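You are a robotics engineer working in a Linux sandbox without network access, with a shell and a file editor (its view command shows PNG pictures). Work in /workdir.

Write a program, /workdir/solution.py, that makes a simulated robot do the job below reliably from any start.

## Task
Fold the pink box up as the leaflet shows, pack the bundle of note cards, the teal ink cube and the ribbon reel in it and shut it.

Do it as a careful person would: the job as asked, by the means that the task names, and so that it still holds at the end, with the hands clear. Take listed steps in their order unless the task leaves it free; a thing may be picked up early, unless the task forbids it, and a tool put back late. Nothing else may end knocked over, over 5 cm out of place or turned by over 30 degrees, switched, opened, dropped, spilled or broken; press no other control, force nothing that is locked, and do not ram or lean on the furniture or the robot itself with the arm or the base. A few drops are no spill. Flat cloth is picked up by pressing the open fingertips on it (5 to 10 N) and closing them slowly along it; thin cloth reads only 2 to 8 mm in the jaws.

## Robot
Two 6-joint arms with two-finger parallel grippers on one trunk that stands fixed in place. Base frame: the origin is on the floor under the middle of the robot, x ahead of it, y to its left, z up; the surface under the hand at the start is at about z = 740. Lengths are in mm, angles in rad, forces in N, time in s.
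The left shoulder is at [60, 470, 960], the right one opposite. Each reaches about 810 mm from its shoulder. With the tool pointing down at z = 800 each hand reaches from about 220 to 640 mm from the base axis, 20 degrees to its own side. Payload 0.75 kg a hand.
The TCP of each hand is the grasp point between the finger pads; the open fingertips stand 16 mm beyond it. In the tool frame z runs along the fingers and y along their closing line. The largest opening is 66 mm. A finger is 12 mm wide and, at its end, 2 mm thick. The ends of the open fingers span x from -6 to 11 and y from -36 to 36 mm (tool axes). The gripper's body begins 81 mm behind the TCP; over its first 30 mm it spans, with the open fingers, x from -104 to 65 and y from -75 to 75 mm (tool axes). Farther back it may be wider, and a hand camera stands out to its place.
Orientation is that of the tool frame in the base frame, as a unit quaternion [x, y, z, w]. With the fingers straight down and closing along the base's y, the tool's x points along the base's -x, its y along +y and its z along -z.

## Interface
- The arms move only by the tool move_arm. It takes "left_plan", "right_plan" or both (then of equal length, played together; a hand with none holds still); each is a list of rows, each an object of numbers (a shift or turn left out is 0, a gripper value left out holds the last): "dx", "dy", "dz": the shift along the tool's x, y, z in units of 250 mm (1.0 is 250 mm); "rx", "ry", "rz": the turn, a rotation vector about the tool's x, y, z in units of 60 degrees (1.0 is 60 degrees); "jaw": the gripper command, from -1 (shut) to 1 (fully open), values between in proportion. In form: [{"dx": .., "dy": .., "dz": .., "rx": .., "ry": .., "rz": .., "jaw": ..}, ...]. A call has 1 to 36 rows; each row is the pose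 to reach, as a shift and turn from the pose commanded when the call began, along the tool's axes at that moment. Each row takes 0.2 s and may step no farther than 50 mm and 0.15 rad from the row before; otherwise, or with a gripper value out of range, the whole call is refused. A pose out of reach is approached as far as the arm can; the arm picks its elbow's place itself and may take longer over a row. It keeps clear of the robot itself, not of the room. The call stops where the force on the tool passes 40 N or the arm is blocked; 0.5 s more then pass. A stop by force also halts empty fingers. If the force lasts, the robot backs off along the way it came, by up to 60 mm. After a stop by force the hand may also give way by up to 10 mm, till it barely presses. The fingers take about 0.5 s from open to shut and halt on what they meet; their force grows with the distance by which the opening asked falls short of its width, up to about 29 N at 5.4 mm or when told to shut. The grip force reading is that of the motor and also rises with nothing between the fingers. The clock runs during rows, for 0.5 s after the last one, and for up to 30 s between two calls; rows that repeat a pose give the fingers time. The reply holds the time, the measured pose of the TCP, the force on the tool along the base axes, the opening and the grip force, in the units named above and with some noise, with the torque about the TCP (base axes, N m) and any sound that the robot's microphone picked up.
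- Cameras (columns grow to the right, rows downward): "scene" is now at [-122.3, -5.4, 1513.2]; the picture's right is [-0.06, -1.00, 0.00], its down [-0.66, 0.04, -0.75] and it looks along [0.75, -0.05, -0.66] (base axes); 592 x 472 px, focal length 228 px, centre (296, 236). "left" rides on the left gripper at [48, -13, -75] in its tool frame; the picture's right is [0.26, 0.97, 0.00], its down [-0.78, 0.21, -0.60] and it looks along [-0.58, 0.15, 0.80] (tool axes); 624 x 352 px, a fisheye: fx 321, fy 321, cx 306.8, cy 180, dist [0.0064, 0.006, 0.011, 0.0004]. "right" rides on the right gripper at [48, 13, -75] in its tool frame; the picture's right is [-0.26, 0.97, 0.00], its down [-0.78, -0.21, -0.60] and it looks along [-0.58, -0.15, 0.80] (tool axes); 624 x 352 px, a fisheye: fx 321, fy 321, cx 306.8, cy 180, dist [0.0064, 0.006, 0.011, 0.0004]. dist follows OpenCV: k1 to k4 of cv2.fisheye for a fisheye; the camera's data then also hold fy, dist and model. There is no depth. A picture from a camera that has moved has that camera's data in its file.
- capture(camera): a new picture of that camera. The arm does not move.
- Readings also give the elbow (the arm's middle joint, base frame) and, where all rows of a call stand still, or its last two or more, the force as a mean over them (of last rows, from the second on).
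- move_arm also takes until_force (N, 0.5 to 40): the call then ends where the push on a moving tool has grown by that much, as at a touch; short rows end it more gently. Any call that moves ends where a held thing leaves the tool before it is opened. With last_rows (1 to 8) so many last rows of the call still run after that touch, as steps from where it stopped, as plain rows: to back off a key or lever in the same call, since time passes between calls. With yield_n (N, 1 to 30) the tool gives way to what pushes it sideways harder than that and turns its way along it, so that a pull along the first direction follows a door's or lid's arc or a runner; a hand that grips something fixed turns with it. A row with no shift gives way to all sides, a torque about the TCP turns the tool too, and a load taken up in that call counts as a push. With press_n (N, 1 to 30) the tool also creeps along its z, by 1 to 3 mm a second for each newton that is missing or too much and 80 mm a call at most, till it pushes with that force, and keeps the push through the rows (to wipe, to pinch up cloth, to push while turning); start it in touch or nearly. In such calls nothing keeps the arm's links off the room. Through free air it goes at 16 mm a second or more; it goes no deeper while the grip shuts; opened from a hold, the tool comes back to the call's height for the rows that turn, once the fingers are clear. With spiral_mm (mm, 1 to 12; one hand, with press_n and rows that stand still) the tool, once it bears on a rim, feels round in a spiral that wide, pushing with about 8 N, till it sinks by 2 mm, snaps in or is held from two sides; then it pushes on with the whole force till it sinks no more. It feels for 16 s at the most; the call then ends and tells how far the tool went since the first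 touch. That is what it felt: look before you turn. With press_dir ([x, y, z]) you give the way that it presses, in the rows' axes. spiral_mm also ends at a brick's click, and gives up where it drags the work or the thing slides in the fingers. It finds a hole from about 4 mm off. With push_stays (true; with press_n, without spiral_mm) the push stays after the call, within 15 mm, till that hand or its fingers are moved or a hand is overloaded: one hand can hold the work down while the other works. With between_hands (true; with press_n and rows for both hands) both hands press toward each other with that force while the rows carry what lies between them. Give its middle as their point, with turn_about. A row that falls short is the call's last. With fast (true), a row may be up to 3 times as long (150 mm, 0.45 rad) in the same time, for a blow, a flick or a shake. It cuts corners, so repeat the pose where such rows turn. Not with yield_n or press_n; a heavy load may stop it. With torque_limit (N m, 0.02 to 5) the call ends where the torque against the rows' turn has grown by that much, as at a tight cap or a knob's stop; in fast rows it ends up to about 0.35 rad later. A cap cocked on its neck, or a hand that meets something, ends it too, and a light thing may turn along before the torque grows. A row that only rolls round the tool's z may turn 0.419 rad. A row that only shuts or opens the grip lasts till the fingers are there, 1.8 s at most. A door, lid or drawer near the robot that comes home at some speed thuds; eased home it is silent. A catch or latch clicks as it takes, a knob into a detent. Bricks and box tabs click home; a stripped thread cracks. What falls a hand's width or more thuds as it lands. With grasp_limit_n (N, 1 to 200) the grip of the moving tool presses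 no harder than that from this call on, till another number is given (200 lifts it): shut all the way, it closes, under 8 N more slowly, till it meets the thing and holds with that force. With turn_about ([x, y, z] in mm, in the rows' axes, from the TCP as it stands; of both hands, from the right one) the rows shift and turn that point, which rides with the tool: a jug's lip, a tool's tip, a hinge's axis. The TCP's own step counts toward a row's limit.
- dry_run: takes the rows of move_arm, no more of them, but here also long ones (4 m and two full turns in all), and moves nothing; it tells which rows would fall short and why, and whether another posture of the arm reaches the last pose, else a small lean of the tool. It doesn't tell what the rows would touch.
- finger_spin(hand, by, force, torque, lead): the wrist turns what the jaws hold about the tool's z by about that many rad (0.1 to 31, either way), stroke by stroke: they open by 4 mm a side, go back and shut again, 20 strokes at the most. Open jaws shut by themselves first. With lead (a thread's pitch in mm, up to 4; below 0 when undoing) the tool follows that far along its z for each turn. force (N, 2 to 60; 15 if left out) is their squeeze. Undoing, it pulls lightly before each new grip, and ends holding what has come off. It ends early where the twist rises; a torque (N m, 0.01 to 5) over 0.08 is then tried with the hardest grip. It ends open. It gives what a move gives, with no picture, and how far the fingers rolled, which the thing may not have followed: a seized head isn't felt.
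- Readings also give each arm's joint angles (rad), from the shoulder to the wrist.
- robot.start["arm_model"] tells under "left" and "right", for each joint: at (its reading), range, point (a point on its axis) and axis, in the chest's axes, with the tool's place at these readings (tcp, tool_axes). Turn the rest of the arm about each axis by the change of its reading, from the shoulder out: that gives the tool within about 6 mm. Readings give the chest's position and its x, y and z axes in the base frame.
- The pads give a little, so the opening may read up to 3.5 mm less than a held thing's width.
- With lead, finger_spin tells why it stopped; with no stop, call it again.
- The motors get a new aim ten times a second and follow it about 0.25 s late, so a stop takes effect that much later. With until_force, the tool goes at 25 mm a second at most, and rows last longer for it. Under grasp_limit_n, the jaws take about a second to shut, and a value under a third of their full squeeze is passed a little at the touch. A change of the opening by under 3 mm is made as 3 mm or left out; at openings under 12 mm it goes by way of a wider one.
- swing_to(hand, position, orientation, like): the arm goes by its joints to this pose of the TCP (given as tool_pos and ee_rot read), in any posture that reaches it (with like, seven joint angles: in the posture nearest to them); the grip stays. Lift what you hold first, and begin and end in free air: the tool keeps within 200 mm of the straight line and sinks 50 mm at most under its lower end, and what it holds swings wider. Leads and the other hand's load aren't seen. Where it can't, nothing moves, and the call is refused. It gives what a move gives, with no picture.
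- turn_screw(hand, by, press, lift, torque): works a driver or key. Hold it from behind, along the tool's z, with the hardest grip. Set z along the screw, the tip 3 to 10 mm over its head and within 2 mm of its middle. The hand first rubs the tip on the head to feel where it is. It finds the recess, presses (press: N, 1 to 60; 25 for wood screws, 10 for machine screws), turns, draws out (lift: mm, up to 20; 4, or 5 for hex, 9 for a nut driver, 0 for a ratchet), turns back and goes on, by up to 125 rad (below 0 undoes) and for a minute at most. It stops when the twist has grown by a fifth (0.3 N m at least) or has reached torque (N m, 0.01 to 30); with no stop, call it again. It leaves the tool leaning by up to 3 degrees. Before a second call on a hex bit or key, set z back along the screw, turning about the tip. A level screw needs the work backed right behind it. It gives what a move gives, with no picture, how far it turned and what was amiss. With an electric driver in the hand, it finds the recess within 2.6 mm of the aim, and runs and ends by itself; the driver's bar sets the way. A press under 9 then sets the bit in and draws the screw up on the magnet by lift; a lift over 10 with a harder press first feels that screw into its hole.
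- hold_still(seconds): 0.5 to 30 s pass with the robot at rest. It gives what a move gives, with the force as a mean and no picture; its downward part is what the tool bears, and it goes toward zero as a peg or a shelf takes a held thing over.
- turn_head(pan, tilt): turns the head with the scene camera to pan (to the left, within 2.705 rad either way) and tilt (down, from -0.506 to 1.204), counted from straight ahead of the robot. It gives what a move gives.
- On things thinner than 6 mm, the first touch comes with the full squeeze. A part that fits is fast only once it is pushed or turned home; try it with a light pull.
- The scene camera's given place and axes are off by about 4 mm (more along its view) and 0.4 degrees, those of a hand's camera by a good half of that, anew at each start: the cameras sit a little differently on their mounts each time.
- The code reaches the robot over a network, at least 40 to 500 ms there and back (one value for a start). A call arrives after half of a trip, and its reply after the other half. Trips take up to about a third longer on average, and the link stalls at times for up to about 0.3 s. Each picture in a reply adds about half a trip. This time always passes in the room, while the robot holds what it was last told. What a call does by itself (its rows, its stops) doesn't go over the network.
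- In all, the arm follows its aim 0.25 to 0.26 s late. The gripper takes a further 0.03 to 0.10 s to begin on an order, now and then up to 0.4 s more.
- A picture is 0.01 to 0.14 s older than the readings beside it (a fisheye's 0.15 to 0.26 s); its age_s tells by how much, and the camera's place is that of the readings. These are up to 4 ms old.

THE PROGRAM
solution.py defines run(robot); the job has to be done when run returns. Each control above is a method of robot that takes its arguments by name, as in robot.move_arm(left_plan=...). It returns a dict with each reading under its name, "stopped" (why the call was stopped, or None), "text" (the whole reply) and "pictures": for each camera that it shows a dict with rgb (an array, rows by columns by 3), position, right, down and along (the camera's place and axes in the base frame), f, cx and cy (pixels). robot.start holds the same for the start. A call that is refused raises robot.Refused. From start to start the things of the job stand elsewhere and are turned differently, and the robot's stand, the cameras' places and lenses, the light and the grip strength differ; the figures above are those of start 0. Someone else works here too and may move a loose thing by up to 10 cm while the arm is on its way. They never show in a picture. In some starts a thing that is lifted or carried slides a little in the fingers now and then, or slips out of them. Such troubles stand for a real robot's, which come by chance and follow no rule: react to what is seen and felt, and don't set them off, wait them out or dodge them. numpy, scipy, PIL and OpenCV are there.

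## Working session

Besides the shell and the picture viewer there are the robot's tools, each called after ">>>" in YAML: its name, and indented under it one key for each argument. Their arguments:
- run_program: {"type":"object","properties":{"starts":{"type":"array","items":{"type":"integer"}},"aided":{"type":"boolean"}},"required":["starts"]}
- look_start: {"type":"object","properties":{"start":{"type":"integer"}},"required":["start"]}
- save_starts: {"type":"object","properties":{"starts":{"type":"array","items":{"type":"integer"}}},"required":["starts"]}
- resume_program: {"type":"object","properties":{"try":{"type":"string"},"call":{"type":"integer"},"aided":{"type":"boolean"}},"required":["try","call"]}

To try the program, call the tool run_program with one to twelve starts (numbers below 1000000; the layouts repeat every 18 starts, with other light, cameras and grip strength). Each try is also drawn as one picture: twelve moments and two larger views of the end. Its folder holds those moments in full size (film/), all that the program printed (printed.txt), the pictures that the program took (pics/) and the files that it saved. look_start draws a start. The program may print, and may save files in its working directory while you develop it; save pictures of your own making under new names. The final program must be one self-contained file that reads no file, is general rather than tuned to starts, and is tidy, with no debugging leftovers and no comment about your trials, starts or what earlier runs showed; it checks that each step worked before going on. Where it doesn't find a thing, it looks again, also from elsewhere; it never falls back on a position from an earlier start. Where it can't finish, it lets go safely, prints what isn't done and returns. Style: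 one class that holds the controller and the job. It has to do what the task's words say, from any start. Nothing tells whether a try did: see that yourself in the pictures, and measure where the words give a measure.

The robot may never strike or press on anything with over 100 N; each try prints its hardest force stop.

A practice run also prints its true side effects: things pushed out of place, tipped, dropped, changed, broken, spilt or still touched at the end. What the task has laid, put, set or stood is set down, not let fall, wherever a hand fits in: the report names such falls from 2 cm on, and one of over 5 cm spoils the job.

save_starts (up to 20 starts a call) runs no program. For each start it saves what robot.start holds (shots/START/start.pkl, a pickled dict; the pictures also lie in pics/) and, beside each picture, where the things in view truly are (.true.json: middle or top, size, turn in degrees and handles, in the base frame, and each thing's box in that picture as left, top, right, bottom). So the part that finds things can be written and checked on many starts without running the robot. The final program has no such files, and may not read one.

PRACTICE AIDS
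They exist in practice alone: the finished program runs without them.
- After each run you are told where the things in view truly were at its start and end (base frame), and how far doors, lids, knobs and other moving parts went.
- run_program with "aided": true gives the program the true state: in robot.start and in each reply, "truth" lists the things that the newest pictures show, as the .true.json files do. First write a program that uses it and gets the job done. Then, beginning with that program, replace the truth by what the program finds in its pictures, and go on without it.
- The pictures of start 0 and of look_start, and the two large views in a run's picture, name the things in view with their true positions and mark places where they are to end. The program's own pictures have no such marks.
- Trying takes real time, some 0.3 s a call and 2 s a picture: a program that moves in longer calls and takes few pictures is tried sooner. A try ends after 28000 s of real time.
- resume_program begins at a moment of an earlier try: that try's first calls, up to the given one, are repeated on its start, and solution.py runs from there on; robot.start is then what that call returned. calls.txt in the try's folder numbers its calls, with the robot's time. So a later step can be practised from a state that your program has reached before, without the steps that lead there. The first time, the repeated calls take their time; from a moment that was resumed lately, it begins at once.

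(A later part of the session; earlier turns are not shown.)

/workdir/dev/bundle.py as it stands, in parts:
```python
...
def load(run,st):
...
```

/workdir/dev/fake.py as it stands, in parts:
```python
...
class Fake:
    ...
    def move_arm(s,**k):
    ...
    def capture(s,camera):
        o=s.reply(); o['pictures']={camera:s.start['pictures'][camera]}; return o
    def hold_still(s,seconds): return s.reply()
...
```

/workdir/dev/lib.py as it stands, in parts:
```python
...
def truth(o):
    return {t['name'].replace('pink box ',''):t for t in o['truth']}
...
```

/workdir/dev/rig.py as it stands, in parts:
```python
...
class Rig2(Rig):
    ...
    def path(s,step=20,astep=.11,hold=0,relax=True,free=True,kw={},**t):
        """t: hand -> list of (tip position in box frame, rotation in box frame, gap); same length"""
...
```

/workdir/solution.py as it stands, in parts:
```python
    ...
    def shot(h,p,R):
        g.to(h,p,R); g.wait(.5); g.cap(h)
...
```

View /workdir/dev/v/a.png

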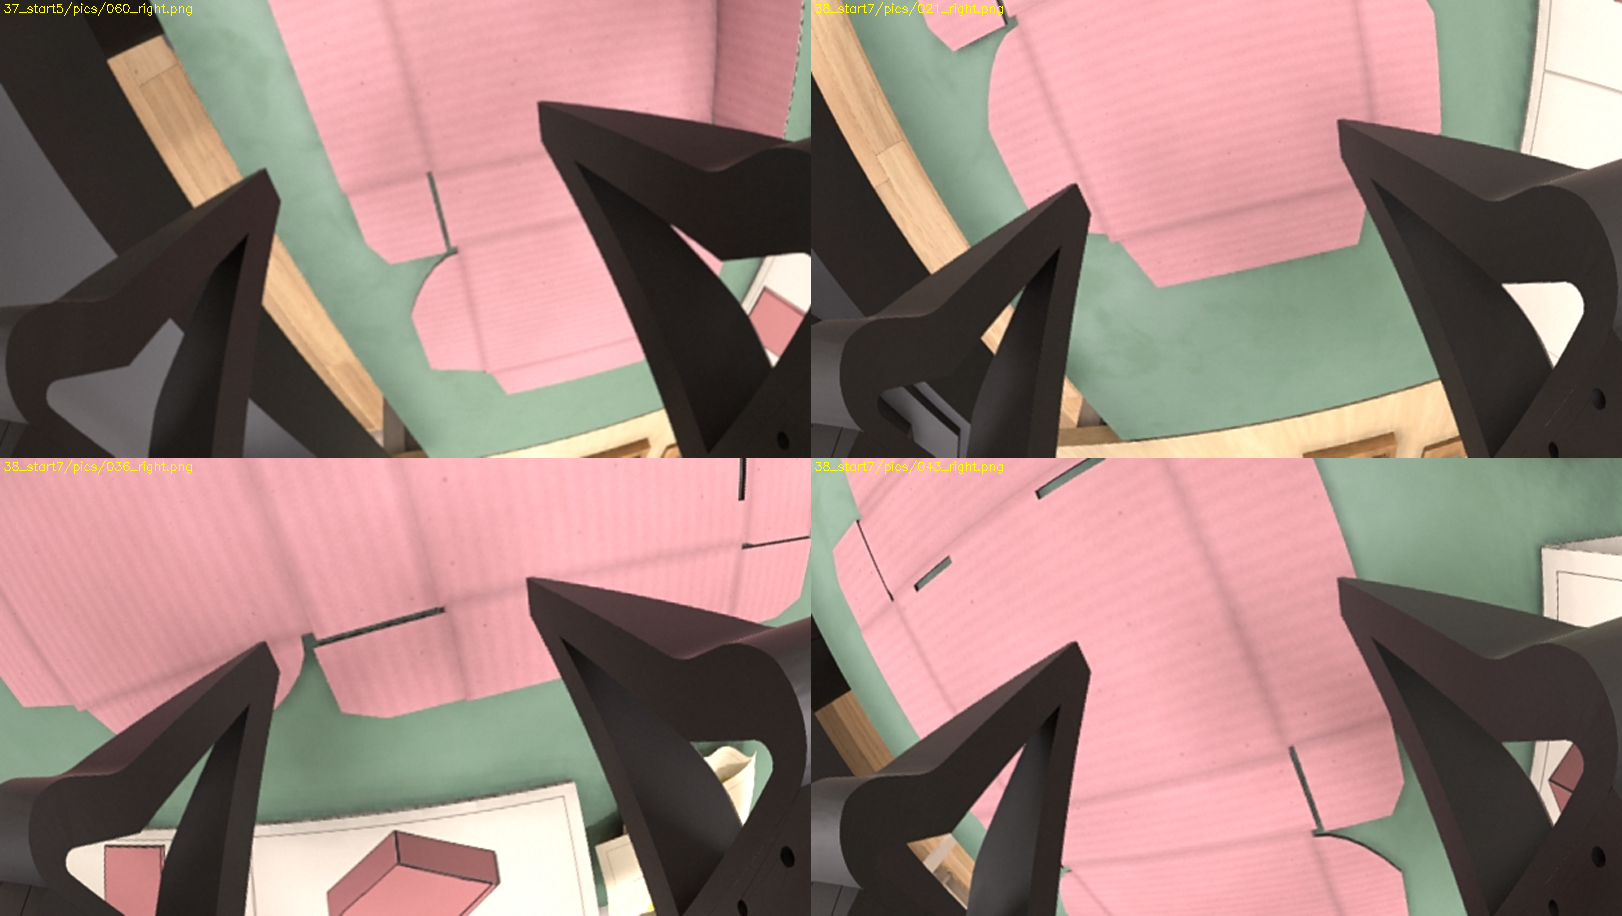

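```bash
cd /workdir; cat > dev/core.py <<'E'
import cv2
import numpy as np
from scipy.spatial.transform import Rotation as Rot

LEFT, RIGHT = HANDS = ('left', 'right')
TABLE = 740.0
CARD = 3.0
OPEN = 66.0
FREE = (0, 0, 0)

# Arm: moving joints, and how far each one trails its command (rad).
JOINTS = [0, 1, 3, 4, 5, 6]
SAG = np.array([0, -3.3, -1.5, -7, -4, 0]) / 1e3            # per N m of weight
PLAY = np.array([2.8, 9.5, 4.5, 3.1, 3.2, 3.8]) / 1e3       # by friction
LOAD_PLAY = np.array([0, 1.65, 1.1, 0, 0, 0]) / 1e3         # more friction per N m
GIVE = np.array([6, 3.8, 3, 28, 8, 28]) / 1e3               # per N m of push

# The blank lying flat: u across, v towards the front wall, origin amid the floor.
# Each panel: parent, hinge axis ('u' or 'v' is constant along it), hinge place, outline.
def both(half):
    return half + [(-u, v) for u, v in half[::-1]]


PANELS = {
    'floor': (None, 'v', 0, both([(91.5, 81.6), (91.5, -81.6)])),
    'front': ('floor', 'v', 81.6, both([(93, 134.8), (93, 81.6)])),
    'rim': ('front', 'v', 134.8, both([(90, 141.4), (90, 134.8)])),
    'inner': ('rim', 'v', 141.4, both([(33, 194), (35, 197), (66, 197), (68, 194), (85.5, 194), (89, 141.4)])),
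    'back': ('floor', 'v', -81.6, both([(90, -81.6), (90, -134.8)])),
    'lid': ('back', 'v', -134.8, both([(87.5, -134.8), (87.5, -288.5)])),
    'flap': ('lid', 'v', -288.5, both([(82, -288.5), (71, -333)])),
}
for su in (1, -1):
    PANELS['side', su] = ('floor', 'u', su * 91.5, [(su * u, v) for u, v in both([(0, 0)])[:0] + [
        (91.5, 79.5), (145, 79.5), (145, -79.5), (91.5, -79.5)]])
    PANELS['wing', su] = ('lid', 'u', su * 87.3, [(su * u, v) for u, v in [
        (87.3, -143), (98, -147), (108, -155), (120, -170), (132, -191), (132, -265), (87.3, -281)]])
    for sv in (1, -1):
        PANELS['ear', su, sv] = (('side', su), 'v', sv * 78.2, [(su * u, sv * v) for u, v in [
            (94.5, 78.2), (94.5, 139.5), (133, 139.5), (143, 118), (143, 78.2)]])

# Layout of the estimated quantities: box pose, joint offsets, camera mounts.
BOX = slice(0, 3)
OFFSET = {LEFT: slice(3, 9), RIGHT: slice(15, 21)}
MOUNT = {LEFT: slice(9, 15), RIGHT: slice(21, 27), 'scene': slice(27, 33)}
ARM_SPREAD = [.02, .02, .03, .05, .04, .05] + [2.5, 2.5, 2.5] + [.004] * 3
SPREAD = np.array([30, 30, .15] + ARM_SPREAD * 2 + [4, 4, 5] + [.007] * 3)
SHAKE = np.array([.4] * 3 + [.002] * 3)


class Trouble(Exception):
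    """A step did not go as it should."""


def turn(axis, degrees):
    return Rot.from_euler(axis, degrees, degrees=True).as_matrix()


def spin(vector):
    return cv2.Rodrigues(np.asarray(vector, float))[0]


def log(rotation):
    return Rot.from_matrix(rotation).as_rotvec()


def tool(to_v=0, to_u=0, roll=0):
    """Fingers down, rolled about the upright, the tips then leant towards +v and +u."""
    return turn('x', to_v) @ turn('y', -to_u) @ turn('z', roll) @ np.diag([-1., 1, -1])


def cos_sin(degrees):
    return np.cos(np.radians(degrees)), np.sin(np.radians(degrees))


def project(cam, points):
    x, y, z = ((np.asarray(points, float) - cam['position']) @ cam['axes']).T
    if cam.get('model') != 'fisheye':
        return np.stack([cam['cx'] + cam['f'] * x / z, cam['cy'] + cam['f'] * y / z], -1)
    radius = np.hypot(x, y) + 1e-9
    angle = np.minimum(np.arctan2(radius, z), 1.6)
    scale = angle * np.polyval([*cam['dist'][::-1], 1], angle ** 2) / radius
    return np.stack([cam['cx'] + cam['f'] * x * scale, cam['cy'] + cam['fy'] * y * scale], -1)


def sample(image, pixels):
    x, y = np.moveaxis(pixels, -1, 0).astype(np.float32)
    return cv2.remap(image.astype(np.float32), x, y, cv2.INTER_LINEAR)


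def along_outline(outline, spacing=5):
    """Points on a closed outline, with the outward normal at each."""
    corners = np.array(outline, float)
    sides = np.roll(corners, -1, 0) - corners
    sense = np.sign(np.sum(corners[:, 0] * sides[:, 1] - corners[:, 1] * sides[:, 0]))
    points, normals = [], []
    for corner, side in zip(corners, sides):
        length = np.linalg.norm(side)
        count = max(1, int(length / spacing))
        points += [corner + side * k / count for k in range(count)]
        normals += [sense * np.array([side[1], -side[0]]) / length * (k > 0) for k in range(count)]
    return np.pad(points, ((0, 0), (0, 1))), np.pad(normals, ((0, 0), (0, 1)))


OUTLINES = {name: along_outline(panel[3]) for name, panel in PANELS.items()}


def fold(angles):
    """Rotation and shift that take each panel from the flat blank to its place in the box frame."""
    frames = {None: (np.eye(3), np.array([0, 0, CARD / 2]))}
    for name, (parent, across, place, _) in PANELS.items():
        angle = np.radians(angles.get(name, 0)) * np.sign(place)
        hinge, axis = ((place, 0, 0), (0, -angle, 0)) if across == 'u' else ((0, place, 0), (angle, 0, 0))
        rotation, shift = frames[parent]
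        own = rotation @ spin(axis)
        frames[name] = (own, shift + (rotation - own) @ hinge)
    return frames


class Packer:
    def __init__(self, robot):
        self.robot = robot
        self.reading = robot.start
        self.arm = {}
        for hand in HANDS:
            model = robot.start['arm_model'][hand]
            chest = np.array(robot.start['chest position'])
            arm = {key: np.array(model[key])[JOINTS] for key in ('at', 'range', 'point', 'axis')}
            arm['axis'] /= np.linalg.norm(arm['axis'], axis=1, keepdims=True)
            arm['point'] += chest
            arm['tcp'] = model['tcp'] + chest
            arm['tool'] = Rot.from_matrix(np.array(model['tool_axes']).T).as_matrix()
            self.arm[hand] = arm
        self.state = np.zeros(len(SPREAD))
        self.cover = np.diag(SPREAD ** 2)
        self.angles = {}
        self.command = {hand: (self.read_pose(hand)[0] + (0, 0, 2.5), tool()) for hand in HANDS}
        self.gap = {hand: OPEN for hand in HANDS}
        self.finger = {hand: 0 for hand in HANDS}
        self.push = {hand: np.zeros(3) for hand in HANDS}
        self.lead = {hand: np.zeros((2, 6)) for hand in HANDS}
        self.aim = {hand: self.joints(hand) for hand in HANDS}

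    # ------------------------------------------------------------------ kinematics

    def chain(self, hand, q):
        """Place and axes of the tool, and a point and the direction of each joint's axis."""
        arm = self.arm[hand]
        rotation, shift, points, axes = np.eye(3), np.zeros(3), [], []
        for point, axis, angle in zip(arm['point'], arm['axis'], q - arm['at']):
            points.append(rotation @ point + shift)
            axes.append(rotation @ axis)
            step = spin(axes[-1] * angle)
            rotation, shift = step @ rotation, step @ (shift - points[-1]) + points[-1]
        return rotation @ arm['tcp'] + shift, rotation @ arm['tool'], np.array(points), np.array(axes)

    def solve(self, hand, place, rotation, q):
        """Joint angles near q for a pose of the tool, or None where it is out of reach."""
        for _ in range(60):
            now, axes_now, points, axes = self.chain(hand, q)
            error = np.r_[place - now, 200 * log(rotation @ axes_now.T)]
            if np.linalg.norm(error) < .05:
                break
            slope = np.vstack([np.cross(axes, now - points).T, 200 * axes.T])
            step = np.linalg.solve(slope.T @ slope + 25 * np.eye(6), slope.T @ error)
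            q = np.clip(q + step * min(1, .3 / np.abs(step).max()), *self.arm[hand]['range'].T)
        return q if np.linalg.norm(error) < 1 else None

    def read_pose(self, hand):
        return np.array(self.reading[hand + '_tool_pos']), Rot.from_quat(self.reading[hand + '_ee_rot']).as_matrix()

    def joints(self, hand):
        """The joint angles that the motors read."""
        q = np.array(self.reading[hand + '_joint angles'])[JOINTS]
        exact = self.solve(hand, *self.read_pose(hand), q)
        return q if exact is None else exact

    def box_frame(self, state=None):
        x, y, yaw = (self.state if state is None else state)[BOX]
        return np.array([x, y, TABLE]), spin((0, 0, yaw))

    def tip_offset(self, hand, gap):
        """The working point: between the fingertips, or the inner edge of one of them."""
        return np.array([3, self.finger[hand] * max(gap, 0) / 2, 16])

    def tip_pose(self, hand, q, gap, state=None):
        """Working point and axes of the tool in the box frame, for motor angles q."""
        state = self.state if state is None else state
        place, rotation = self.chain(hand, q + state[OFFSET[hand]])[:2]
        origin, box = self.box_frame(state)
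        return (place + rotation @ self.tip_offset(hand, gap) - origin) @ box, box.T @ rotation

    def tip(self, hand):
        return self.tip_pose(hand, self.joints(hand), self.reading[hand + '_finger_gap'])[0]

    def motor_angles(self, hand, tip, rotation, gap, near):
        origin, box = self.box_frame()
        place = origin + box @ (tip - rotation @ self.tip_offset(hand, gap))
        offset = self.state[OFFSET[hand]]
        q = self.solve(hand, place, box @ rotation, near + offset)
        return None if q is None else q - offset

    def overdrive(self, hand, q, going, tip_push):
        """The pose to command so that the soft joints get to q and give the push asked."""
        place, _, points, axes = self.chain(hand, q)
        masses = ((.8, (points[1] + points[2]) / 2, 1), (.5, (points[2] + points[4]) / 2, 2),
                  (.9, .6 * points[4] + .4 * place, 5))

        def torque(point, force):
            return (np.cross(point - points, force) * axes).sum(1) / 1e3

        weight = sum(torque(point, (0, 0, -9.81 * mass)) * (np.arange(6) <= last) for mass, point, last in masses)
        work = torque(place, self.box_frame()[1] @ tip_push)
        back, forth = self.lead[hand]
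        return self.chain(hand, q + GIVE * work + SAG * weight + going * (PLAY + LOAD_PLAY * np.abs(weight - work))
                          + back + (forth - back) * (going + 1) / 2)[:2]

    # ------------------------------------------------------------------ motion

    def move(self, step=20, dwell=1, **routes):
        """Runs routes of (tip, axes, gap, push) in the box frame; what is None or left out stays."""
        stations = {hand: [] for hand in routes}
        last = {hand: (*self.tip_pose(hand, self.aim[hand], self.gap[hand]), self.gap[hand], self.push[hand])
                for hand in routes}
        for legs in zip(*routes.values()):
            ends = {hand: [old if new is None else np.array(new, float)
                           for old, new in zip(last[hand], [*leg, None, None, None])]
                    for hand, leg in zip(routes, legs)}
            count = int(np.ceil(max(max(np.linalg.norm(end[0] - last[hand][0]) / step,
                                        np.linalg.norm(log(last[hand][1].T @ end[1])) / .11,
                                        np.linalg.norm(end[3] - last[hand][3]) / 4, 1)
                                    for hand, end in ends.items())))
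            for hand, (tip, axes, gap, push) in ends.items():
                tip0, axes0, gap0, push0 = last[hand]
                stations[hand] += [(tip0 + (tip - tip0) * t, axes0 @ spin(log(axes0.T @ axes) * t),
                                    gap0 + (gap - gap0) * t, push0 + (push - push0) * t)
                                   for t in np.arange(1, count + 1) / count]
            last = ends
        plans, aims, going = {}, {}, {}
        for hand, route in stations.items():
            plans[hand], q, going[hand] = [], self.joints(hand), np.zeros(6)
            for tip, axes, gap, push in route + route[-1:] * dwell:
                before, q = q, self.motor_angles(hand, tip, axes, gap, q)
                if q is None:
                    raise Trouble(f'the {hand} hand cannot reach {tip.round()}')
                going[hand] = np.clip(going[hand] + (q - before) / .002, -1, 1)
                plans[hand].append((*self.overdrive(hand, q, going[hand], push), gap))
            plans[hand].append((*self.overdrive(hand, q, going[hand] * push.any(), push), gap))
            aims[hand] = q
        for hand in routes:
            self.aim[hand], self.gap[hand], self.push[hand] = aims[hand], last[hand][2], last[hand][3]
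        self.play(plans)
        for hand in routes:
            if not self.push[hand].any():
                lag = np.clip(aims[hand] - self.joints(hand), -.01, .01) * (np.abs(going[hand]) > .9)
                self.lead[hand] += lag * np.array([.3 - .15 * going[hand], .3 + .15 * going[hand]])

    def play(self, plans):
        """Sends commanded poses as rows, splitting steps that would be too long."""
        rows = {hand: [(*self.command[hand], self.gap[hand])] for hand in plans}
        for poses in zip(*plans.values()):
            steps = [(rows[hand][-1], place - rows[hand][-1][0], log(rows[hand][-1][1].T @ axes), gap)
                     for hand, (place, axes, gap) in zip(plans, poses)]
            count = 1 + int(max(max(np.linalg.norm(shift) / 48, np.linalg.norm(twist) / .145)
                                for _, shift, twist, _ in steps))
            for hand, (row, shift, twist, gap) in zip(plans, steps):
                rows[hand] += [(row[0] + shift * t, row[1] @ spin(twist * t), gap)
                               for t in np.arange(1, count + 1) / count]
        for first in range(1, len(rows[hand]), 36):
            call = {}
            for hand in plans:
                place0, axes0 = self.command[hand]
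                part = rows[hand][first:first + 36]
                call[hand + '_plan'] = [dict(zip(('dx', 'dy', 'dz', 'rx', 'ry', 'rz', 'jaw'), np.r_[
                    (place - place0) @ axes0 / 250, log(axes0.T @ axes) / np.radians(60),
                    np.clip(2 * gap / OPEN - 1, -1, 1)].tolist())) for place, axes, gap in part]
                self.command[hand] = part[-1][:2]
            self.reading = self.robot.move_arm(**call)
            if self.reading['stopped'] or 'out of reach' in self.reading['text']:
                for hand in HANDS if self.reading['stopped'] else plans:
                    self.command[hand], self.aim[hand] = self.read_pose(hand), self.joints(hand)
                    self.push[hand], self.lead[hand] = np.zeros(3), np.zeros((2, 6))
                raise Trouble(self.reading['stopped'] or 'a pose was out of reach')

    def go(self, hand, *legs, **how):
        self.move(**{hand: legs}, **how)

    def wait(self, seconds):
        self.reading = self.robot.hold_still(seconds=seconds)

    def least_lean(self, hand, tip, leaning, least=0):
        """The tool's axes leaning(angle) for the smallest angle that reaches tip with room to spare."""
        for angle in range(least, 56, 2):
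            q = self.motor_angles(hand, np.array(tip, float), leaning(angle), self.gap[hand], self.aim[hand])
            if q is not None and q[1] < 1.14 and q[2] > .3:
                return leaning(angle)
        raise Trouble(f'the {hand} hand cannot reach {tip}')

    def land(self, hand, u, v, height=0, force=5):
        """Feels down for a surface of known height, and refines the arm's model by it."""
        self.go(hand, ((u, v, height + 12), None, None, FREE))
        aim = height - 2
        for _ in range(8):
            self.go(hand, ((u, v, aim), None, None, (0, 0, -force)), step=3)
            reached = self.tip(hand)[2]
            if reached > aim + 1:
                break
            aim = reached - 3
        else:
            raise Trouble(f'the {hand} hand felt no surface')
        return reached - height

    # ------------------------------------------------------------------ sight

    def picture(self, name):
        """A new picture with its camera and colour classes."""
        return self.prepare(name, self.robot.capture(camera=name)['pictures'][name])

    def prepare(self, name, shot):
        cam = dict(shot, name=name, position=np.array(shot['position']),
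                   axes=np.array([shot[key] for key in ('right', 'down', 'along')]).T)
        if name in HANDS:
            cam['q'] = self.joints(name)
        red, green, blue = cv2.split(cv2.GaussianBlur(shot['rgb'].astype(np.float32), (0, 0), .7))
        light = red + green + blue + 1
        cam['rose'] = red + blue - 2 * green
        dark = (light < .4 * np.percentile(light, 80)).astype(np.uint8)
        bulk = cv2.morphologyEx(dark, cv2.MORPH_OPEN, np.ones((7, 7), np.uint8))
        cam['clear'] = cv2.dilate(bulk, np.ones((7, 7), np.uint8)) == 0
        cam['pink'] = (cam['rose'] > .07 * light) & (dark == 0)
        return cam

    def true_camera(self, cam, state, shake=np.zeros(6)):
        """The camera where the estimated joint offsets and mount put it, in the box frame."""
        name = cam['name']
        mount = state[MOUNT[name]] + shake
        position, axes, frame = cam['position'], cam['axes'], cam['axes']
        if name in HANDS:
            read, read_axes = self.chain(name, cam['q'])[:2]
            place, frame = self.chain(name, cam['q'] + state[OFFSET[name]])[:2]
            position, axes = place + frame @ read_axes.T @ (position - read), frame @ read_axes.T @ axes
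        origin, box = self.box_frame(state)
        return dict(cam, position=(position + frame @ mount[:3] - origin) @ box, axes=box.T @ axes @ spin(mount[3:]))

    @staticmethod
    def faces(cam, angles):
        """For each panel the outline that faces the camera, its outward normals and the outline behind."""
        result = {}
        for name, (rotation, shift) in fold(angles).items():
            if name:
                points, normals = OUTLINES[name]
                points = points @ rotation.T + shift
                half = rotation[:, 2] * CARD / 2 * np.sign((cam['position'] - points[0]) @ rotation[:, 2])
                result[name] = (points + half, normals @ rotation.T, points - half)
        return result

    def draw(self, cam, angles):
        """Where the picture should show the pink faces of the card."""
        mask = np.zeros(cam['pink'].shape, np.uint8)
        for face, _, _ in self.faces(cam, angles).values():
            cv2.fillPoly(mask, [np.round(project(cam, face) * 8).astype(np.int32)], 1, shift=3)
        return mask

    def fit(self, cam, loose=(), reach=(25, 15, 10, 6, 4, 4)):
        """Matches the card's outline to a picture; updates the estimate and the angles of the loose panels."""
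        size = len(self.state)
        prior = np.r_[self.state, np.zeros(6), [self.angles.get(name, 0) for name in loose]]
        spread = np.r_[SHAKE, [15] * len(loose)]
        known = np.diag(np.r_[np.zeros(size), spread ** -2.])
        known[:size, :size] = np.linalg.inv(self.cover)
        nudges = np.diag(np.r_[SPREAD, spread] / 100)

        def view(x):
            return (self.true_camera(cam, x[:size], x[size:size + 6]),
                    {**self.angles, **dict(zip(loose, x[size + 6:]))})

        def outline(x, outward=0):
            eye, angles = view(x)
            return project(eye, np.vstack([face + outward * out for face, out, _ in self.faces(eye, angles).values()]))

        x = prior
        for radius in reach:
            pixels = outline(x)
            outward = outline(x, 1) - pixels
            across = (np.roll(pixels, -1, 0) - pixels) @ [[0, 1], [-1, 0]]
            across *= (np.sign((across * outward).sum(1)) / (np.linalg.norm(across, axis=1) + 1e-9))[:, None]
            beside = pixels[:, None] + across[:, None] * np.array([[-3.], [3]])
            drawn = sample(self.draw(*view(x)), beside)
            due = (drawn[:, 0] > .9) & (drawn[:, 1] < .1) & (sample(cam['clear'], beside).min(1) > .9)
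            steps = np.arange(-radius - 3, radius + 3.1, .5)
            lines = pixels[:, None] + across[:, None] * steps[:, None]
            rose, pink, clear = (sample(cam[key], lines) for key in ('rose', 'pink', 'clear'))
            drop = (rose[:, 4:-8] - rose[:, 8:-4]).clip(0)
            score = drop * (pink[:, :-12] > .9) * (pink[:, 12:] < .1) * (clear[:, 12:] > .9)
            weight = drop ** 2 * (np.abs(np.arange(score.shape[1]) - score.argmax(1)[:, None]) <= 3)
            found = pixels + across * (weight @ steps[6:-6] / (weight.sum(1) + 1e-9))[:, None]
            seen = due & (score.max(1) > 15)
            slope = np.array([((outline(x + d) - pixels) * across).sum(1)[seen] / d.sum() for d in nudges]).T
            for _ in range(4):
                miss = ((outline(x) - found) * across).sum(1)[seen]
                trust = .5 / (1 + (miss / (radius / 6)) ** 2)
                total = known + slope.T @ (slope * trust[:, None])
                x = x - np.linalg.solve(total, slope.T @ (trust * miss) + known @ (x - prior))
        matched = int((np.abs(miss) < 1.5).sum())
        self.info = (matched, int(due.sum()), round(float(np.sqrt((x - prior) @ known @ (x - prior))), 1))
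        self.shown = (pixels, found, due, seen)
        if matched < 15 or matched < .6 * due.sum():
            return False
        self.state, self.cover, self.angles = x[:size], np.linalg.inv(total)[:size, :size], view(x)[1]
        return True
E
cat > dev/t_cal.py <<'E'
import sys,time,pickle,types
from core import *
import lib
np.set_printoptions(precision=1,suppress=True,linewidth=200)
run,st=sys.argv[1],int(sys.argv[2]); sel=eval(sys.argv[3]) if len(sys.argv)>3 else None
L=pickle.load(open(f'/workdir/runs/{run}_start{st}/log.pkl','rb'))
g=Packer(types.SimpleNamespace(start=pickle.load(open(f'/workdir/shots/{st%18}/start.pkl','rb'))))
caps=[i for i,l in enumerate(L) if l['tag']=='cap'][2:]
b=lib.truth(L[caps[0]]['o'])['pink box']; g.state[BOX]=*b['centre'][:2],np.radians(b['yaw']%360-180); g.cover[BOX,BOX]=np.diag([.5,.5,.01])**2
for k,i in enumerate(caps):
    if sel and k not in sel: continue
    (h,cam),=L[i]['o']['pictures'].items(); g.reading=L[i-1]['o']; t=time.time()
    cam=g.prepare(h,cam); before=g.tip(h); ok=g.fit(cam); sd=np.sqrt(np.diag(g.cover))
    print(k,h[0],ok,g.info,'dtip',g.tip(h)-before,'off',np.degrees(g.state[OFFSET[h]]),'mount',g.state[MOUNT[h]][:3],sd[MOUNT[h]][:3],round(time.time()-t,1))
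E
cd dev; python3 t_cal.py 038 5
```

```text
0 r True (75, 78, 1.1) dtip [-5.  -4.3 -4.1] off [-0.8  0.3  0.5  0.7  0.6  1.7] mount [-0.4  0.2  0.1] [2.4 2.4 2.4] 0.2
1 r True (66, 69, 1.8) dtip [ 3.3  2.1 -0.1] off [-0.8  0.8 -0.2  1.2  0.7  1.7] mount [-3.3 -2.1  0.1] [1.1 1.2 2.4] 0.2
2 r True (142, 149, 0.8) dtip [ 0.3 -0.2  0.5] off [-0.9  0.8 -0.3  1.3  0.9  1.6] mount [-3.4 -2.2  0.3] [0.7 0.9 2.4] 0.2
3 r True (124, 135, 2.0) dtip [-0.3  0.5  3.2] off [-0.9  0.3 -0.1  1.3  1.1  1.9] mount [-3.7 -2.9  2.4] [0.7 0.8 2.1] 0.2
4 r True (58, 70, 1.6) dtip [0.3 0.1 1.6] off [-0.9  0.2 -0.2  1.3  1.4  2. ] mount [-3.7 -2.4  3.7] [0.5 0.6 2. ] 0.2
5 r True (112, 134, 1.2) dtip [ 0.3 -0.   1. ] off [-0.9  0.1 -0.4  1.3  1.6  2. ] mount [-3.7 -2.   4.6] [0.4 0.4 1.8] 0.2
6 r True (85, 113, 1.4) dtip [-0.1  0.1  0.5] off [-0.9  0.  -0.3  1.3  1.6  2.1] mount [-3.7 -2.   4.8] [0.3 0.4 1.6] 0.2
7 r True (66, 71, 2.3) dtip [-0.1  0.3  2.6] off [-0.9 -0.2 -0.4  1.3  1.9  2.2] mount [-3.5 -2.   6.9] [0.3 0.4 1. ] 0.2
8 r True (70, 70, 1.3) dtip [-0.2  0.   0.4] off [-0.9 -0.2 -0.4  1.2  1.9  2.2] mount [-3.5 -1.9  7.1] [0.3 0.4 0.8] 0.2
9 r True (49, 49, 1.5) dtip [0.1 0.3 0.3] off [-0.8 -0.2 -0.5  1.2  2.   2.2] mount [-3.6 -1.9  7.4] [0.3 0.3 0.8] 0.2
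10 r True (72, 88, 2.4) dtip [-0.2 -0.3 -0.3] off [-0.8 -0.2 -0.4  1.3  1.9  2.2] mount [-3.7 -2.   6.9] [0.3 0.3 0.7] 0.2
11 r True (88, 105, 1.5) dtip [ 0.  -0.3  0.1] off [-0.9 -0.3 -0.4  1.3  1.9  2.2] mount [-3.8 -1.9  7. ] [0.2 0.3 0.7] 0.2
12 r True (54, 62, 1.6) dtip [-0.3  0.1 -0.1] off [-0.8 -0.3 -0.3  1.3  1.9  2.2] mount [-3.8 -1.9  6.9] [0.2 0.3 0.6] 0.2
13 r True (54, 58, 3.0) dtip [-0.1  0.4 -0.7] off [-0.8 -0.2 -0.3  1.3  1.7  2.2] mount [-3.8 -1.7  6.1] [0.2 0.3 0.5] 0.2
14 l True (146, 146, 2.6) dtip [ 0.6 -5.1 -4.1] off [ 1.6  0.7 -0.4 -5.2 -1.4  0.9] mount [-0.9 -1.   0.7] [2.2 2.4 2.4] 0.2
15 l True (69, 71, 1.6) dtip [-2.5 -0.6  0.9] off [ 1.7  0.5 -0.2 -4.9 -1.3  0.8] mount [-0.7  1.6  1.5] [1.4 1.2 2.3] 0.2
16 l True (63, 63, 1.3) dtip [-0.3  0.7 -1. ] off [ 1.7  0.3  0.4 -4.8 -1.8  0.6] mount [-2.1  1.8  1.5] [0.8 0.7 2.1] 0.2
17 l True (50, 50, 1.4) dtip [0.2 0.5 0. ] off [ 1.6  0.2  0.5 -4.7 -1.9  0.5] mount [-2.7  1.5  1.7] [0.6 0.6 2.1] 0.2
18 l True (41, 41, 0.4) dtip [-0.   0.1  0.4] off [ 1.6  0.1  0.6 -4.7 -1.8  0.5] mount [-2.6  1.6  2.1] [0.6 0.6 1.9] 0.2
19 l True (45, 45, 1.4) dtip [-0.1  0.6  1.7] off [ 1.6 -0.2  0.8 -4.7 -1.8  0.5] mount [-2.6  1.5  3.9] [0.6 0.6 1.4] 0.2
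20 l True (116, 121, 1.2) dtip [-0.1 -0.1 -0.4] off [ 1.6 -0.1  0.8 -4.7 -1.8  0.6] mount [-2.5  1.5  3.7] [0.5 0.6 1.2] 0.2
21 l True (79, 79, 0.8) dtip [-0.1 -0.1 -0.5] off [ 1.6 -0.1  0.7 -4.7 -1.8  0.6] mount [-2.4  1.5  3.3] [0.5 0.5 1. ] 0.2
22 l True (52, 54, 1.7) dtip [ 0.2 -0.  -0.8] off [ 1.6  0.   0.7 -4.7 -1.8  0.6] mount [-2.8  1.8  2.8] [0.4 0.5 0.8] 0.2
```

```bash
cd /workdir/dev; cat > t_fing.py <<'E'
import sys,pickle,types
from core import *
from scipy.optimize import least_squares
np.set_printoptions(precision=2,suppress=True,linewidth=200)
# finger edges in the tool frame, fitted over all saved starts
def lines(p):
    x0,x1,a0,a1,b1,w=p; out=[]
    for s in (1,-1):
        t=np.linspace(2,22,8)
        out.append((np.c_[np.linspace(x0+2,x1-2,4),[s*33]*4,[16]*4],(0,0,1)))
        out.append((np.c_[x0-a0*t,s*33+0*t,16-t],(-1,0,0)))
        out.append((np.c_[x1+a1*t,s*(33+w+b1*t),16-t],(1,0,0)))
    return out
D=[]
for st in range(18):
    s=pickle.load(open(f'../shots/{st}/start.pkl','rb')); g=Packer(types.SimpleNamespace(start=s))
    for h in HANDS:
        cam=g.prepare(h,s['pictures'][h]); p,R=g.read_pose(h)
        cam['position']=(cam['position']-p)@R; cam['axes']=R.T@cam['axes']; cam['L']=cv2.GaussianBlur(cam['rgb'].astype(np.float32).sum(2),(0,0),.7); D.append(cam)
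print(np.array([c['position'] for c in D[::2]]).std(0),[round(c['f']) for c in D[:10]],D[0]['position'],D[1]['position'])
def eye(c,m): return dict(c,position=c['position']+m)
p=np.array([-3,9,.3,.05,.4,2]); M=np.zeros((len(D),3))
for rad in (25,15,8,4,3):
    F=[]
    for c,m in zip(D,M):
        f=[]
        for X,n in lines(p):
            q=project(eye(c,m),X); t=q[-1]-q[0]; a=np.array([-t[1],t[0]])/np.linalg.norm(t); a*=np.sign(a@(project(eye(c,m),X+n)-q)[0])
            s=np.arange(-rad-2,rad+2.1,.5); v=sample(c['L'],q[:,None]+a*s[:,None]); d=(v[:,4:]-v[:,:-4]).clip(0)*(v[:,:-4]<260)
            w=((v[:,4:]-v[:,:-4]).clip(0))**2*(np.abs(np.arange(d.shape[1])-d.argmax(1)[:,None])<=5); f.append((q+a*(w@s[2:-2]/(w.sum(1)+1e-9))[:,None],a,d.max(1)>60))
        F.append(f)
    def res(x):
        r=[]
        for c,m,f in zip(D,x[6:].reshape(-1,3),F):
            r+=[((project(eye(c,m),X)-q)@a)*ok for (X,n),(q,a,ok) in zip(lines(x[:6]),f)]
        return np.r_[np.concatenate(r),x[6:]/3]
    o=least_squares(res,np.r_[p,M.ravel()],loss='cauchy',f_scale=rad/4,max_nfev=8); p=o.x[:6]; M=o.x[6:].reshape(-1,3); print(p,np.median(np.abs(o.fun)))
print('mean',M[::2].mean(0),M[1::2].mean(0),'sd',M.std(0))
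for st in (3,5,7): print(st,M[2*st],M[2*st+1])
ims=[]
for k in (10,11):
    im=D[k]['rgb'].copy(); im=cv2.resize(im,None,fx=3,fy=3,interpolation=cv2.INTER_CUBIC)
    for X,n in lines(p):
        for q in project(eye(D[k],M[k]),X): cv2.circle(im,tuple(np.round(q*3+1).astype(int)),2,(255,0,0),-1)
    ims.append(im[150:750,300:1650])
cv2.imwrite('v/a.png',np.vstack(ims)[...,::-1])
E
python3 t_fing.py; for s in 3 7; do python3 t_cal.py 038 $s | sed -n '14p;23p'; done
```

```text
[0.83 0.96 0.41] [321, 321, 321, 321, 321, 321, 321, 321, 321, 321] [ 46.04 -12.58 -75.95] [ 47.06  12.72 -76.26]
[-0.96  7.98  0.2   0.22  0.36  1.3 ] 0.9220649190914801
[-1.9   7.88  0.18  0.22  0.38  1.82] 0.32783854499775567
[-1.88  8.08  0.18  0.21  0.4   1.46] 0.3144501209388724
[-1.74  8.12  0.19  0.21  0.4   1.64] 0.2616689183214791
[-1.65  8.17  0.2   0.21  0.4   1.72] 0.22739578156348897
mean [0.66 0.56 0.83] [-0.19 -0.31  1.39] sd [2.25 1.68 2.71]
3 [-0.49  0.86  0.83] [-0.07  3.    0.55]
5 [-2.17  3.59  3.69] [-4.07 -2.03  4.23]
7 [ 1.23 -0.84  1.5 ] [ 1.03 -0.03  2.59]
13 r True (46, 47, 1.3) dtip [-0.   0.2 -0.3] off [ 1.1  0.2 -0.3 -3.5  0.6  1. ] mount [0.8 2.9 1.1] [0.2 0.3 0.6] 0.2
22 l True (53, 57, 0.8) dtip [ 0.2  0.1 -0.2] off [ 0.7 -0.3  0.5 -1.7 -0.8  1.4] mount [-0.  -0.3  0.3] [0.5 0.5 0.8] 0.2
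13 r True (52, 56, 1.4) dtip [ 0.3 -0.2  0.4] off [-0.4 -1.3  1.9  2.6 -3.  -1.2] mount [ 0.6 -0.3  2.3] [0.3 0.3 0.6] 0.2
22 l True (57, 61, 3.2) dtip [-0.8 -0.6 -0.5] off [-1.5 -0.5  0.6  2.4  1.3  3.9] mount [ 0.1 -0.   0.7] [0.4 0.5 0.7] 0.2
```

View /workdir/dev/v/a.png

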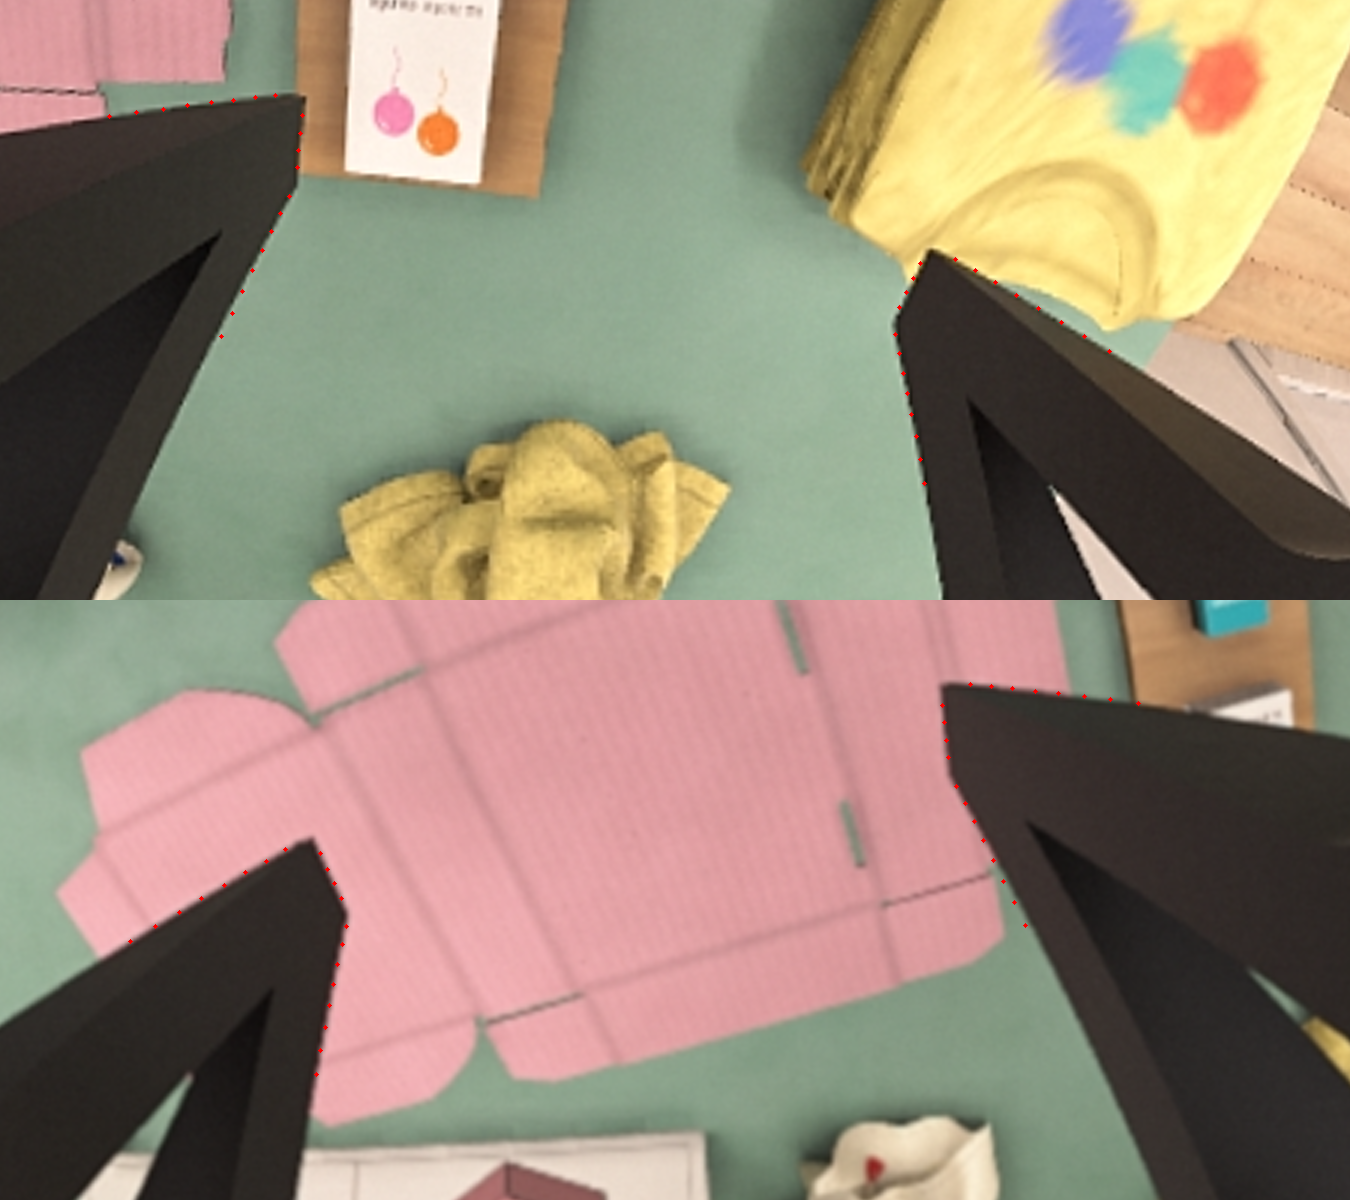

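```bash
cd /workdir/dev; python3 - <<'E'
s=open('core.py').read()
a=s.index("    def land("); b=s.index("    # ------------------------------------------------------------------ sight")
s=s[:a]+'''    def clearance(self, hand, q, state=None):
        """Height of the lowest corner of the fingertips over the table."""
        gap = self.reading[hand + '_finger_gap']
        tip, axes = self.tip_pose(hand, q, gap, state)
        middle = tip - axes[:, 1] * self.finger[hand] * gap / 2
        return middle[2] - 5 * abs(axes[2, 0]) - (gap / 2 + 1.7) * abs(axes[2, 1])

    def land(self, hand, u, v, height=0, force=5):
        """Feels down for a surface of known height and refines the arm's model; returns the tip's height."""
        self.go(hand, ((u, v, height + 10), None, None, FREE))
        aim = height + self.tip(hand)[2] - self.clearance(hand, self.joints(hand)) - 2
        for _ in range(8):
            self.go(hand, ((u, v, aim), None, None, (0, 0, -force)), step=3)
            if self.tip(hand)[2] > aim + 1:
                break
            aim = self.tip(hand)[2] - 3
        else:
            raise Trouble(f'the {hand} hand felt no surface')
        q = self.joints(hand)
        miss = self.clearance(hand, q) - height
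        self.info = round(miss, 1)
        slope = np.array([self.clearance(hand, q, self.state + d) - height - miss
                          for d in np.diag(SPREAD / 100)]) / (SPREAD / 100)
        doubt = slope @ self.cover @ slope + .7 ** 2
        if miss ** 2 < 16 * doubt:
            gain = self.cover @ slope / doubt
            self.state, self.cover = self.state - gain * miss, self.cover - np.outer(gain, slope @ self.cover)
        return self.tip(hand)[2]

'''+s[b:]
open('core.py','w').write(s)
E
cat > aid.py <<'E'
import pickle,collections
from steps import *
import lib
np.set_printoptions(precision=1,suppress=True,linewidth=200)
SHORT=dict(ls=('side',1),rs=('side',-1),lfe=('ear',1,1),rfe=('ear',-1,1),lbe=('ear',1,-1),rbe=('ear',-1,-1),fw='front',wt='rim',iw='inner',bw='back',l='lid',lf='flap',llw=('wing',1),rlw=('wing',-1))
FAKE=[]
class Tap:
    def __init__(s,robot):
        s.r=robot; s.start=dict(robot.start); s.n=0; s.ang={}; s.things={}; s.log=[]; s.Refused=robot.Refused; s.note(robot.start)
        if 'arm_model' not in s.start: s.start['arm_model']=pickle.load(open('/workdir/shots/0/start.pkl','rb'))['arm_model']
    def note(s,o):
        if 'truth' in o:
            T=lib.truth(o); s.things.update(T); s.ang.update({''.join(w[0] for w in k.split()):v['now'] for k,v in T.items() if 'now' in v})
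    def __getattr__(s,name):
        def call(**k):
            o=getattr(s.r,name)(**k); s.n+=1; s.note(o)
            if name!='capture':
                for l in o['text'].split('\n'):
                    if not l.startswith(('left_','right_','chest','head','t:','right joints','left joints','stops so')): print('  !!',s.n,l[:150])
            return o
        return call
class Aided(Job):
    KEEP='state cover angles command gap finger push lead aim reading'.split()
    def __init__(s,robot):
        super().__init__(Tap(robot)); s.true()
    def true(s):
        b=s.robot.things.get('pink box')
        if b and not(FAKE and hasattr(s,'once')):
            s.once=1; s.state[BOX]=*b['centre'][:2],np.radians(b['yaw']%360-180); s.cover[BOX]=0; s.cover[:,BOX]=0; s.cover[BOX,BOX]=np.diag([.5,.5,.008])**2
        s.angles={SHORT[k]:v for k,v in s.robot.ang.items() if k in SHORT}
    def look(s,h,*a,**k):
        if FAKE: return True
        cam=s.picture(h); s.true(); ok=s.fit(cam)
        if not ok: print('look',h,ok,s.info)
        return ok
    def land(s,h,u,v,height=0,force=5):
        if FAKE: s.go(h,((u,v,height+10),)); s.go(h,((u,v,height),None,None,(0,0,-force))); s.info=0; return height
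        z=super().land(h,u,v,height,force); print(f'[land {h[0]} {s.info}]',end=' '); return z
    def say(s,tag,*hs):
        b=s.robot.things['pink box']; B=s.box_frame()[1]; I=lambda a:' '.join(f'{x:.0f}' for x in a)
        print(tag,*[f"| {h[0]} {I(s.tip(h))} e {I(s.tip(h)-s.tip_pose(h,s.aim[h],s.gap[h])[0])} F {I(s.reading[h+'_wrist_force']@B)} g{s.reading[h+'_finger_gap']:.1f}" for h in hs],'|',I(b['centre']),int(b['yaw']%360-180),f"t{b['tilt']}"*(b['tilt']>0),' '.join(f'{k}={v:.0f}' for k,v in s.robot.ang.items() if abs(v)>1.5))
    def mark(s,name):
        if FAKE and name in FAKE: return
        d={k:getattr(s,k) for k in s.KEEP}; d['reading']={k:v for k,v in s.reading.items() if k!='pictures'}
        pickle.dump((d,s.robot.n,s.robot.ang,s.robot.things),open(f'{"/tmp/" if FAKE else ""}mark_{name}.pkl','wb')); print('MARK',name,s.robot.n)
    def load(s,run,name):
        d,s.robot.n,s.robot.ang,s.robot.things=pickle.load(open(f'/workdir/runs/{run}/mark_{name}.pkl','rb'))
        for k,v in d.items(): setattr(s,k,v)
        if FAKE:
            f=s.robot.r
            for h in HANDS: f.P[h]=s.command[h][0]; f.R[h]=Rot.from_matrix(s.command[h][1]); f.q[h]=s.aim[h]; f.g[h]=s.gap[h]
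            f.start.pop('truth')
    def snap(s,*names):
        if not FAKE:
            for n in names: s.robot.capture(camera=n)
E
cat > steps.py <<'E'
from core import *

VIEWS = {
    RIGHT: [((0, -200, 130), tool(0, 0, -90)), ((0, -280, 70), tool(-20, 0, 0)), ((60, -100, 70), tool(0, 0, 0)),
            ((0, -150, 130), tool(0, 0, 90)), ((-90, 100, 70), tool(20, 0, 90)), ((60, 100, 90), tool(20, 0, -90))],
    LEFT: [((0, 150, 130), tool(-25, 8, -75)), ((-60, 220, 70), tool(10, 0, 0)), ((0, 150, 130), tool(-10, 0, 90)),
           ((0, 0, 70), tool(-35, 10, 75)), ((0, 50, 70), tool(-30, 8, 0))]}
PARK = {LEFT: ((-50, 330, 200), tool(0, 0, -60)), RIGHT: ((0, -300, 200), tool(0, 0, -60))}


class Job(Packer):
    def park(self, hand):
        self.rise(hand, 120)
        self.go(hand, (*PARK[hand], OPEN), step=40)

    def rise(self, hand, height):
        u, v, z = self.tip(hand)
        self.go(hand, ((u, v, z), None, None, FREE), ((u, v, max(z, height)),))

    def calibrate(self):
        for hand in HANDS:
            self.park(hand)
        for hand in (RIGHT, LEFT):
            for view in VIEWS[hand]:
                self.go(hand, view, step=40, dwell=2)
                self.look(hand)
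            self.park(hand)

    def hold(self, hand, u, v, force=15, least=25):
        self.finger[hand] = 0
        if hand == LEFT:
            axes = self.least_lean(hand, (u, v, -10), lambda a: tool(-a, .3 * a, -75), least)
        else:
            axes = self.least_lean(hand, (u, v, -10), lambda a: tool(a, .5 * a, -90), least)
        self.go(hand, ((u, v, min(80, self.tip(hand)[2])), axes, 0, FREE), step=30)
        z = self.land(hand, u, v, CARD)
        self.go(hand, ((u, v, z), None, None, (0, 0, -force)))

    def drag(self, x, y, yaw):
        spots = {LEFT: np.array((0, 150, CARD)), RIGHT: np.array((0, -200, CARD))}
        self.move(left=[((0, 150, 110), tool(-25, 8, -75))], right=[((0, -200, 130), tool(0, 0, -90))], step=40, dwell=2)
        for hand in HANDS:
            self.look(hand)
        for hand in HANDS:
            self.go(hand, (None, None, 0))
            spots[hand][2] = self.land(hand, *spots[hand][:2], CARD)
        origin, box = self.box_frame()
        routes = {}
        for hand, spot in spots.items():
            end = ((x, y, TABLE) + turn('z', yaw) @ spot - origin) @ box
            way = (end - spot) / (np.linalg.norm(end - spot) + 2)
            routes[hand] = [(None, None, None, (0, 0, -7)), (end, None, None, 3 * way + (0, 0, -7))]
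        self.move(**routes, step=8)
        self.state[BOX] = x, y, np.radians(yaw)
        for hand in HANDS:
            self.rise(hand, 110)
        self.true()

    def outer(self, hand, axes, way):
        """Makes the finger that lies towards way the working one."""
        self.finger[hand] = 1 if axes[:, 1] @ way > 0 else -1

    def side(self, su):
        name = ('side', su)
        v = 10
        axes = tool(10, -su * 6, -90 - 10 * su)
        self.outer(RIGHT, axes, (su, 0, 0))
        self.go(RIGHT, ((su * 153, v, 90), axes, OPEN), step=40)
        for _ in range(3):
            self.true()
            self.go(RIGHT, ((su * 153, v, 30), axes, OPEN, FREE))
            z = self.land(RIGHT, su * 153, v, force=3)
            self.go(RIGHT, ((su * 143, v, z), None, None, (-su * 7, 0, -3)), step=3)
            legs = []
            for a in (10, 20, 30, 40):
                c, s = cos_sin(a)
                length = 51.5 - 5 * min(a, 20) / 20 - a / 20
                legs.append(((su * (91.5 + length * c), v, z + 53 * s), None, None, (-su * 6 * c, 0, -6 * s + a / 20)))
            self.go(RIGHT, *legs, step=2.5, dwell=10)
            self.say('lift', RIGHT)
            self.go(RIGHT, ((su * 152, v, 34), None, None, FREE))
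            self.true()
            if self.angles.get(name, 20) > 10:
                break
        v = -45
        legs = [((su * 156, v, 34), tool(0, -su * 6, -90)), ((su * 154, v, 4),), ((su * 146, v, 4),)]
        for a in [*range(20, 131, 10), 136]:
            c, s = cos_sin(a)
            if a < 90:
                legs.append(((su * (91.5 + 53.5 * c + 1.5 * s), v, max(4, 53.5 * s - 12)), None, None, (-su * 3, 0, 0)))
            else:
                legs.append(((su * (91.5 + 41 * c + 1.5 * s), v, 1.5 + 41 * s - 1.5 * c), None, None, (-su * 3.5 * s, 0, 3.5 * c)))
        self.go(RIGHT, *legs, step=8)
        self.wait(6)
        self.say('held', RIGHT)
        self.go(RIGHT, ((su * 70, v, 50), None, None, FREE), ((su * 100, v, 62),), ((su * 120, v, 90), tool(0, 0, -90)))
        self.say('side')

    def ear(self, su, sv):
        self.true()
        self.finger[RIGHT] = 0
        roll0 = 90 * -su * sv

        def pose(side, swing, lean, height=24):
            rotation, shift = fold({('side', su): side, ('ear', su, sv): swing})['ear', su, sv]
            tip = rotation @ (su * (91.5 + height), sv * 116, 0) + shift
            upright = turn('y', -su * (side - 90))
            return tip, upright @ turn('z', su * sv * swing) @ tool(lean, 0, roll0)

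        side = self.angles.get(('side', su), 80)
        lean = 20 if sv > 0 else 0
        tip, axes = pose(side, 0, lean)
        axes = pose(87, 0, lean)[1]
        self.go(RIGHT, (tip + (su * 3, 0, 70), axes, 36), step=40)
        self.go(RIGHT, (tip + (su * 3, 0, 0),), (pose(85, 0, lean)[0], None, 4), step=10, dwell=2)
        self.say('grip', RIGHT)
        for group in ((15, 30, 45), (60, 75, 90), (105, 120, 135, 150)):
            self.go(RIGHT, *[pose(85, a, lean * max(0, 1 - a / 75)) for a in group])
            self.say('   ', RIGHT)
        self.wait(6)
        self.go(RIGHT, *[pose(85, a, 0) for a in (130, 110, 90)], (None, None, 24))
        self.rise(RIGHT, 90)
        self.say('ear')
E
cat > fk.py <<'E'
import sys,runpy,io,contextlib,traceback; sys.path.insert(0,'/workdir/dev')
from fake import Fake
import aid; aid.FAKE.append(1)
f=Fake(int(sys.argv[1]))
with contextlib.redirect_stdout(io.StringIO()):
    try: runpy.run_path('/workdir/solution.py')['run'](f)
    except aid.Trouble as e: print([(x.name,x.lineno) for x in traceback.extract_tb(e.__traceback__) if 'solution' in x.filename or 'steps' in x.filename],e,file=sys.stderr)
print('fake done',f.calls,'calls',round(f.t),'s')
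E
cat > ../solution.py <<'E'
import sys; sys.path.insert(0,'/workdir/dev')
from aid import *
def run(robot):
    g=Aided(robot)
    g.drag(403,-162,0); g.calibrate(); g.mark('cal')
    g.hold(LEFT,-20,45,17); g.side(1); g.rise(LEFT,30); g.true(); g.hold(LEFT,10,45,17); g.side(-1); g.mark('sides')
    g.ear(1,-1); g.ear(-1,-1); g.mark('backears')
    g.rise(LEFT,90); g.hold(LEFT,40,182); g.ear(-1,1); g.rise(LEFT,40); g.hold(LEFT,-40,182); g.ear(1,1); g.mark('ears')
    g.park(LEFT); g.park(RIGHT); g.snap('scene')
E
cd ..; python3 dev/fk.py 5
```

```text
fake done 116 calls 289 s
```

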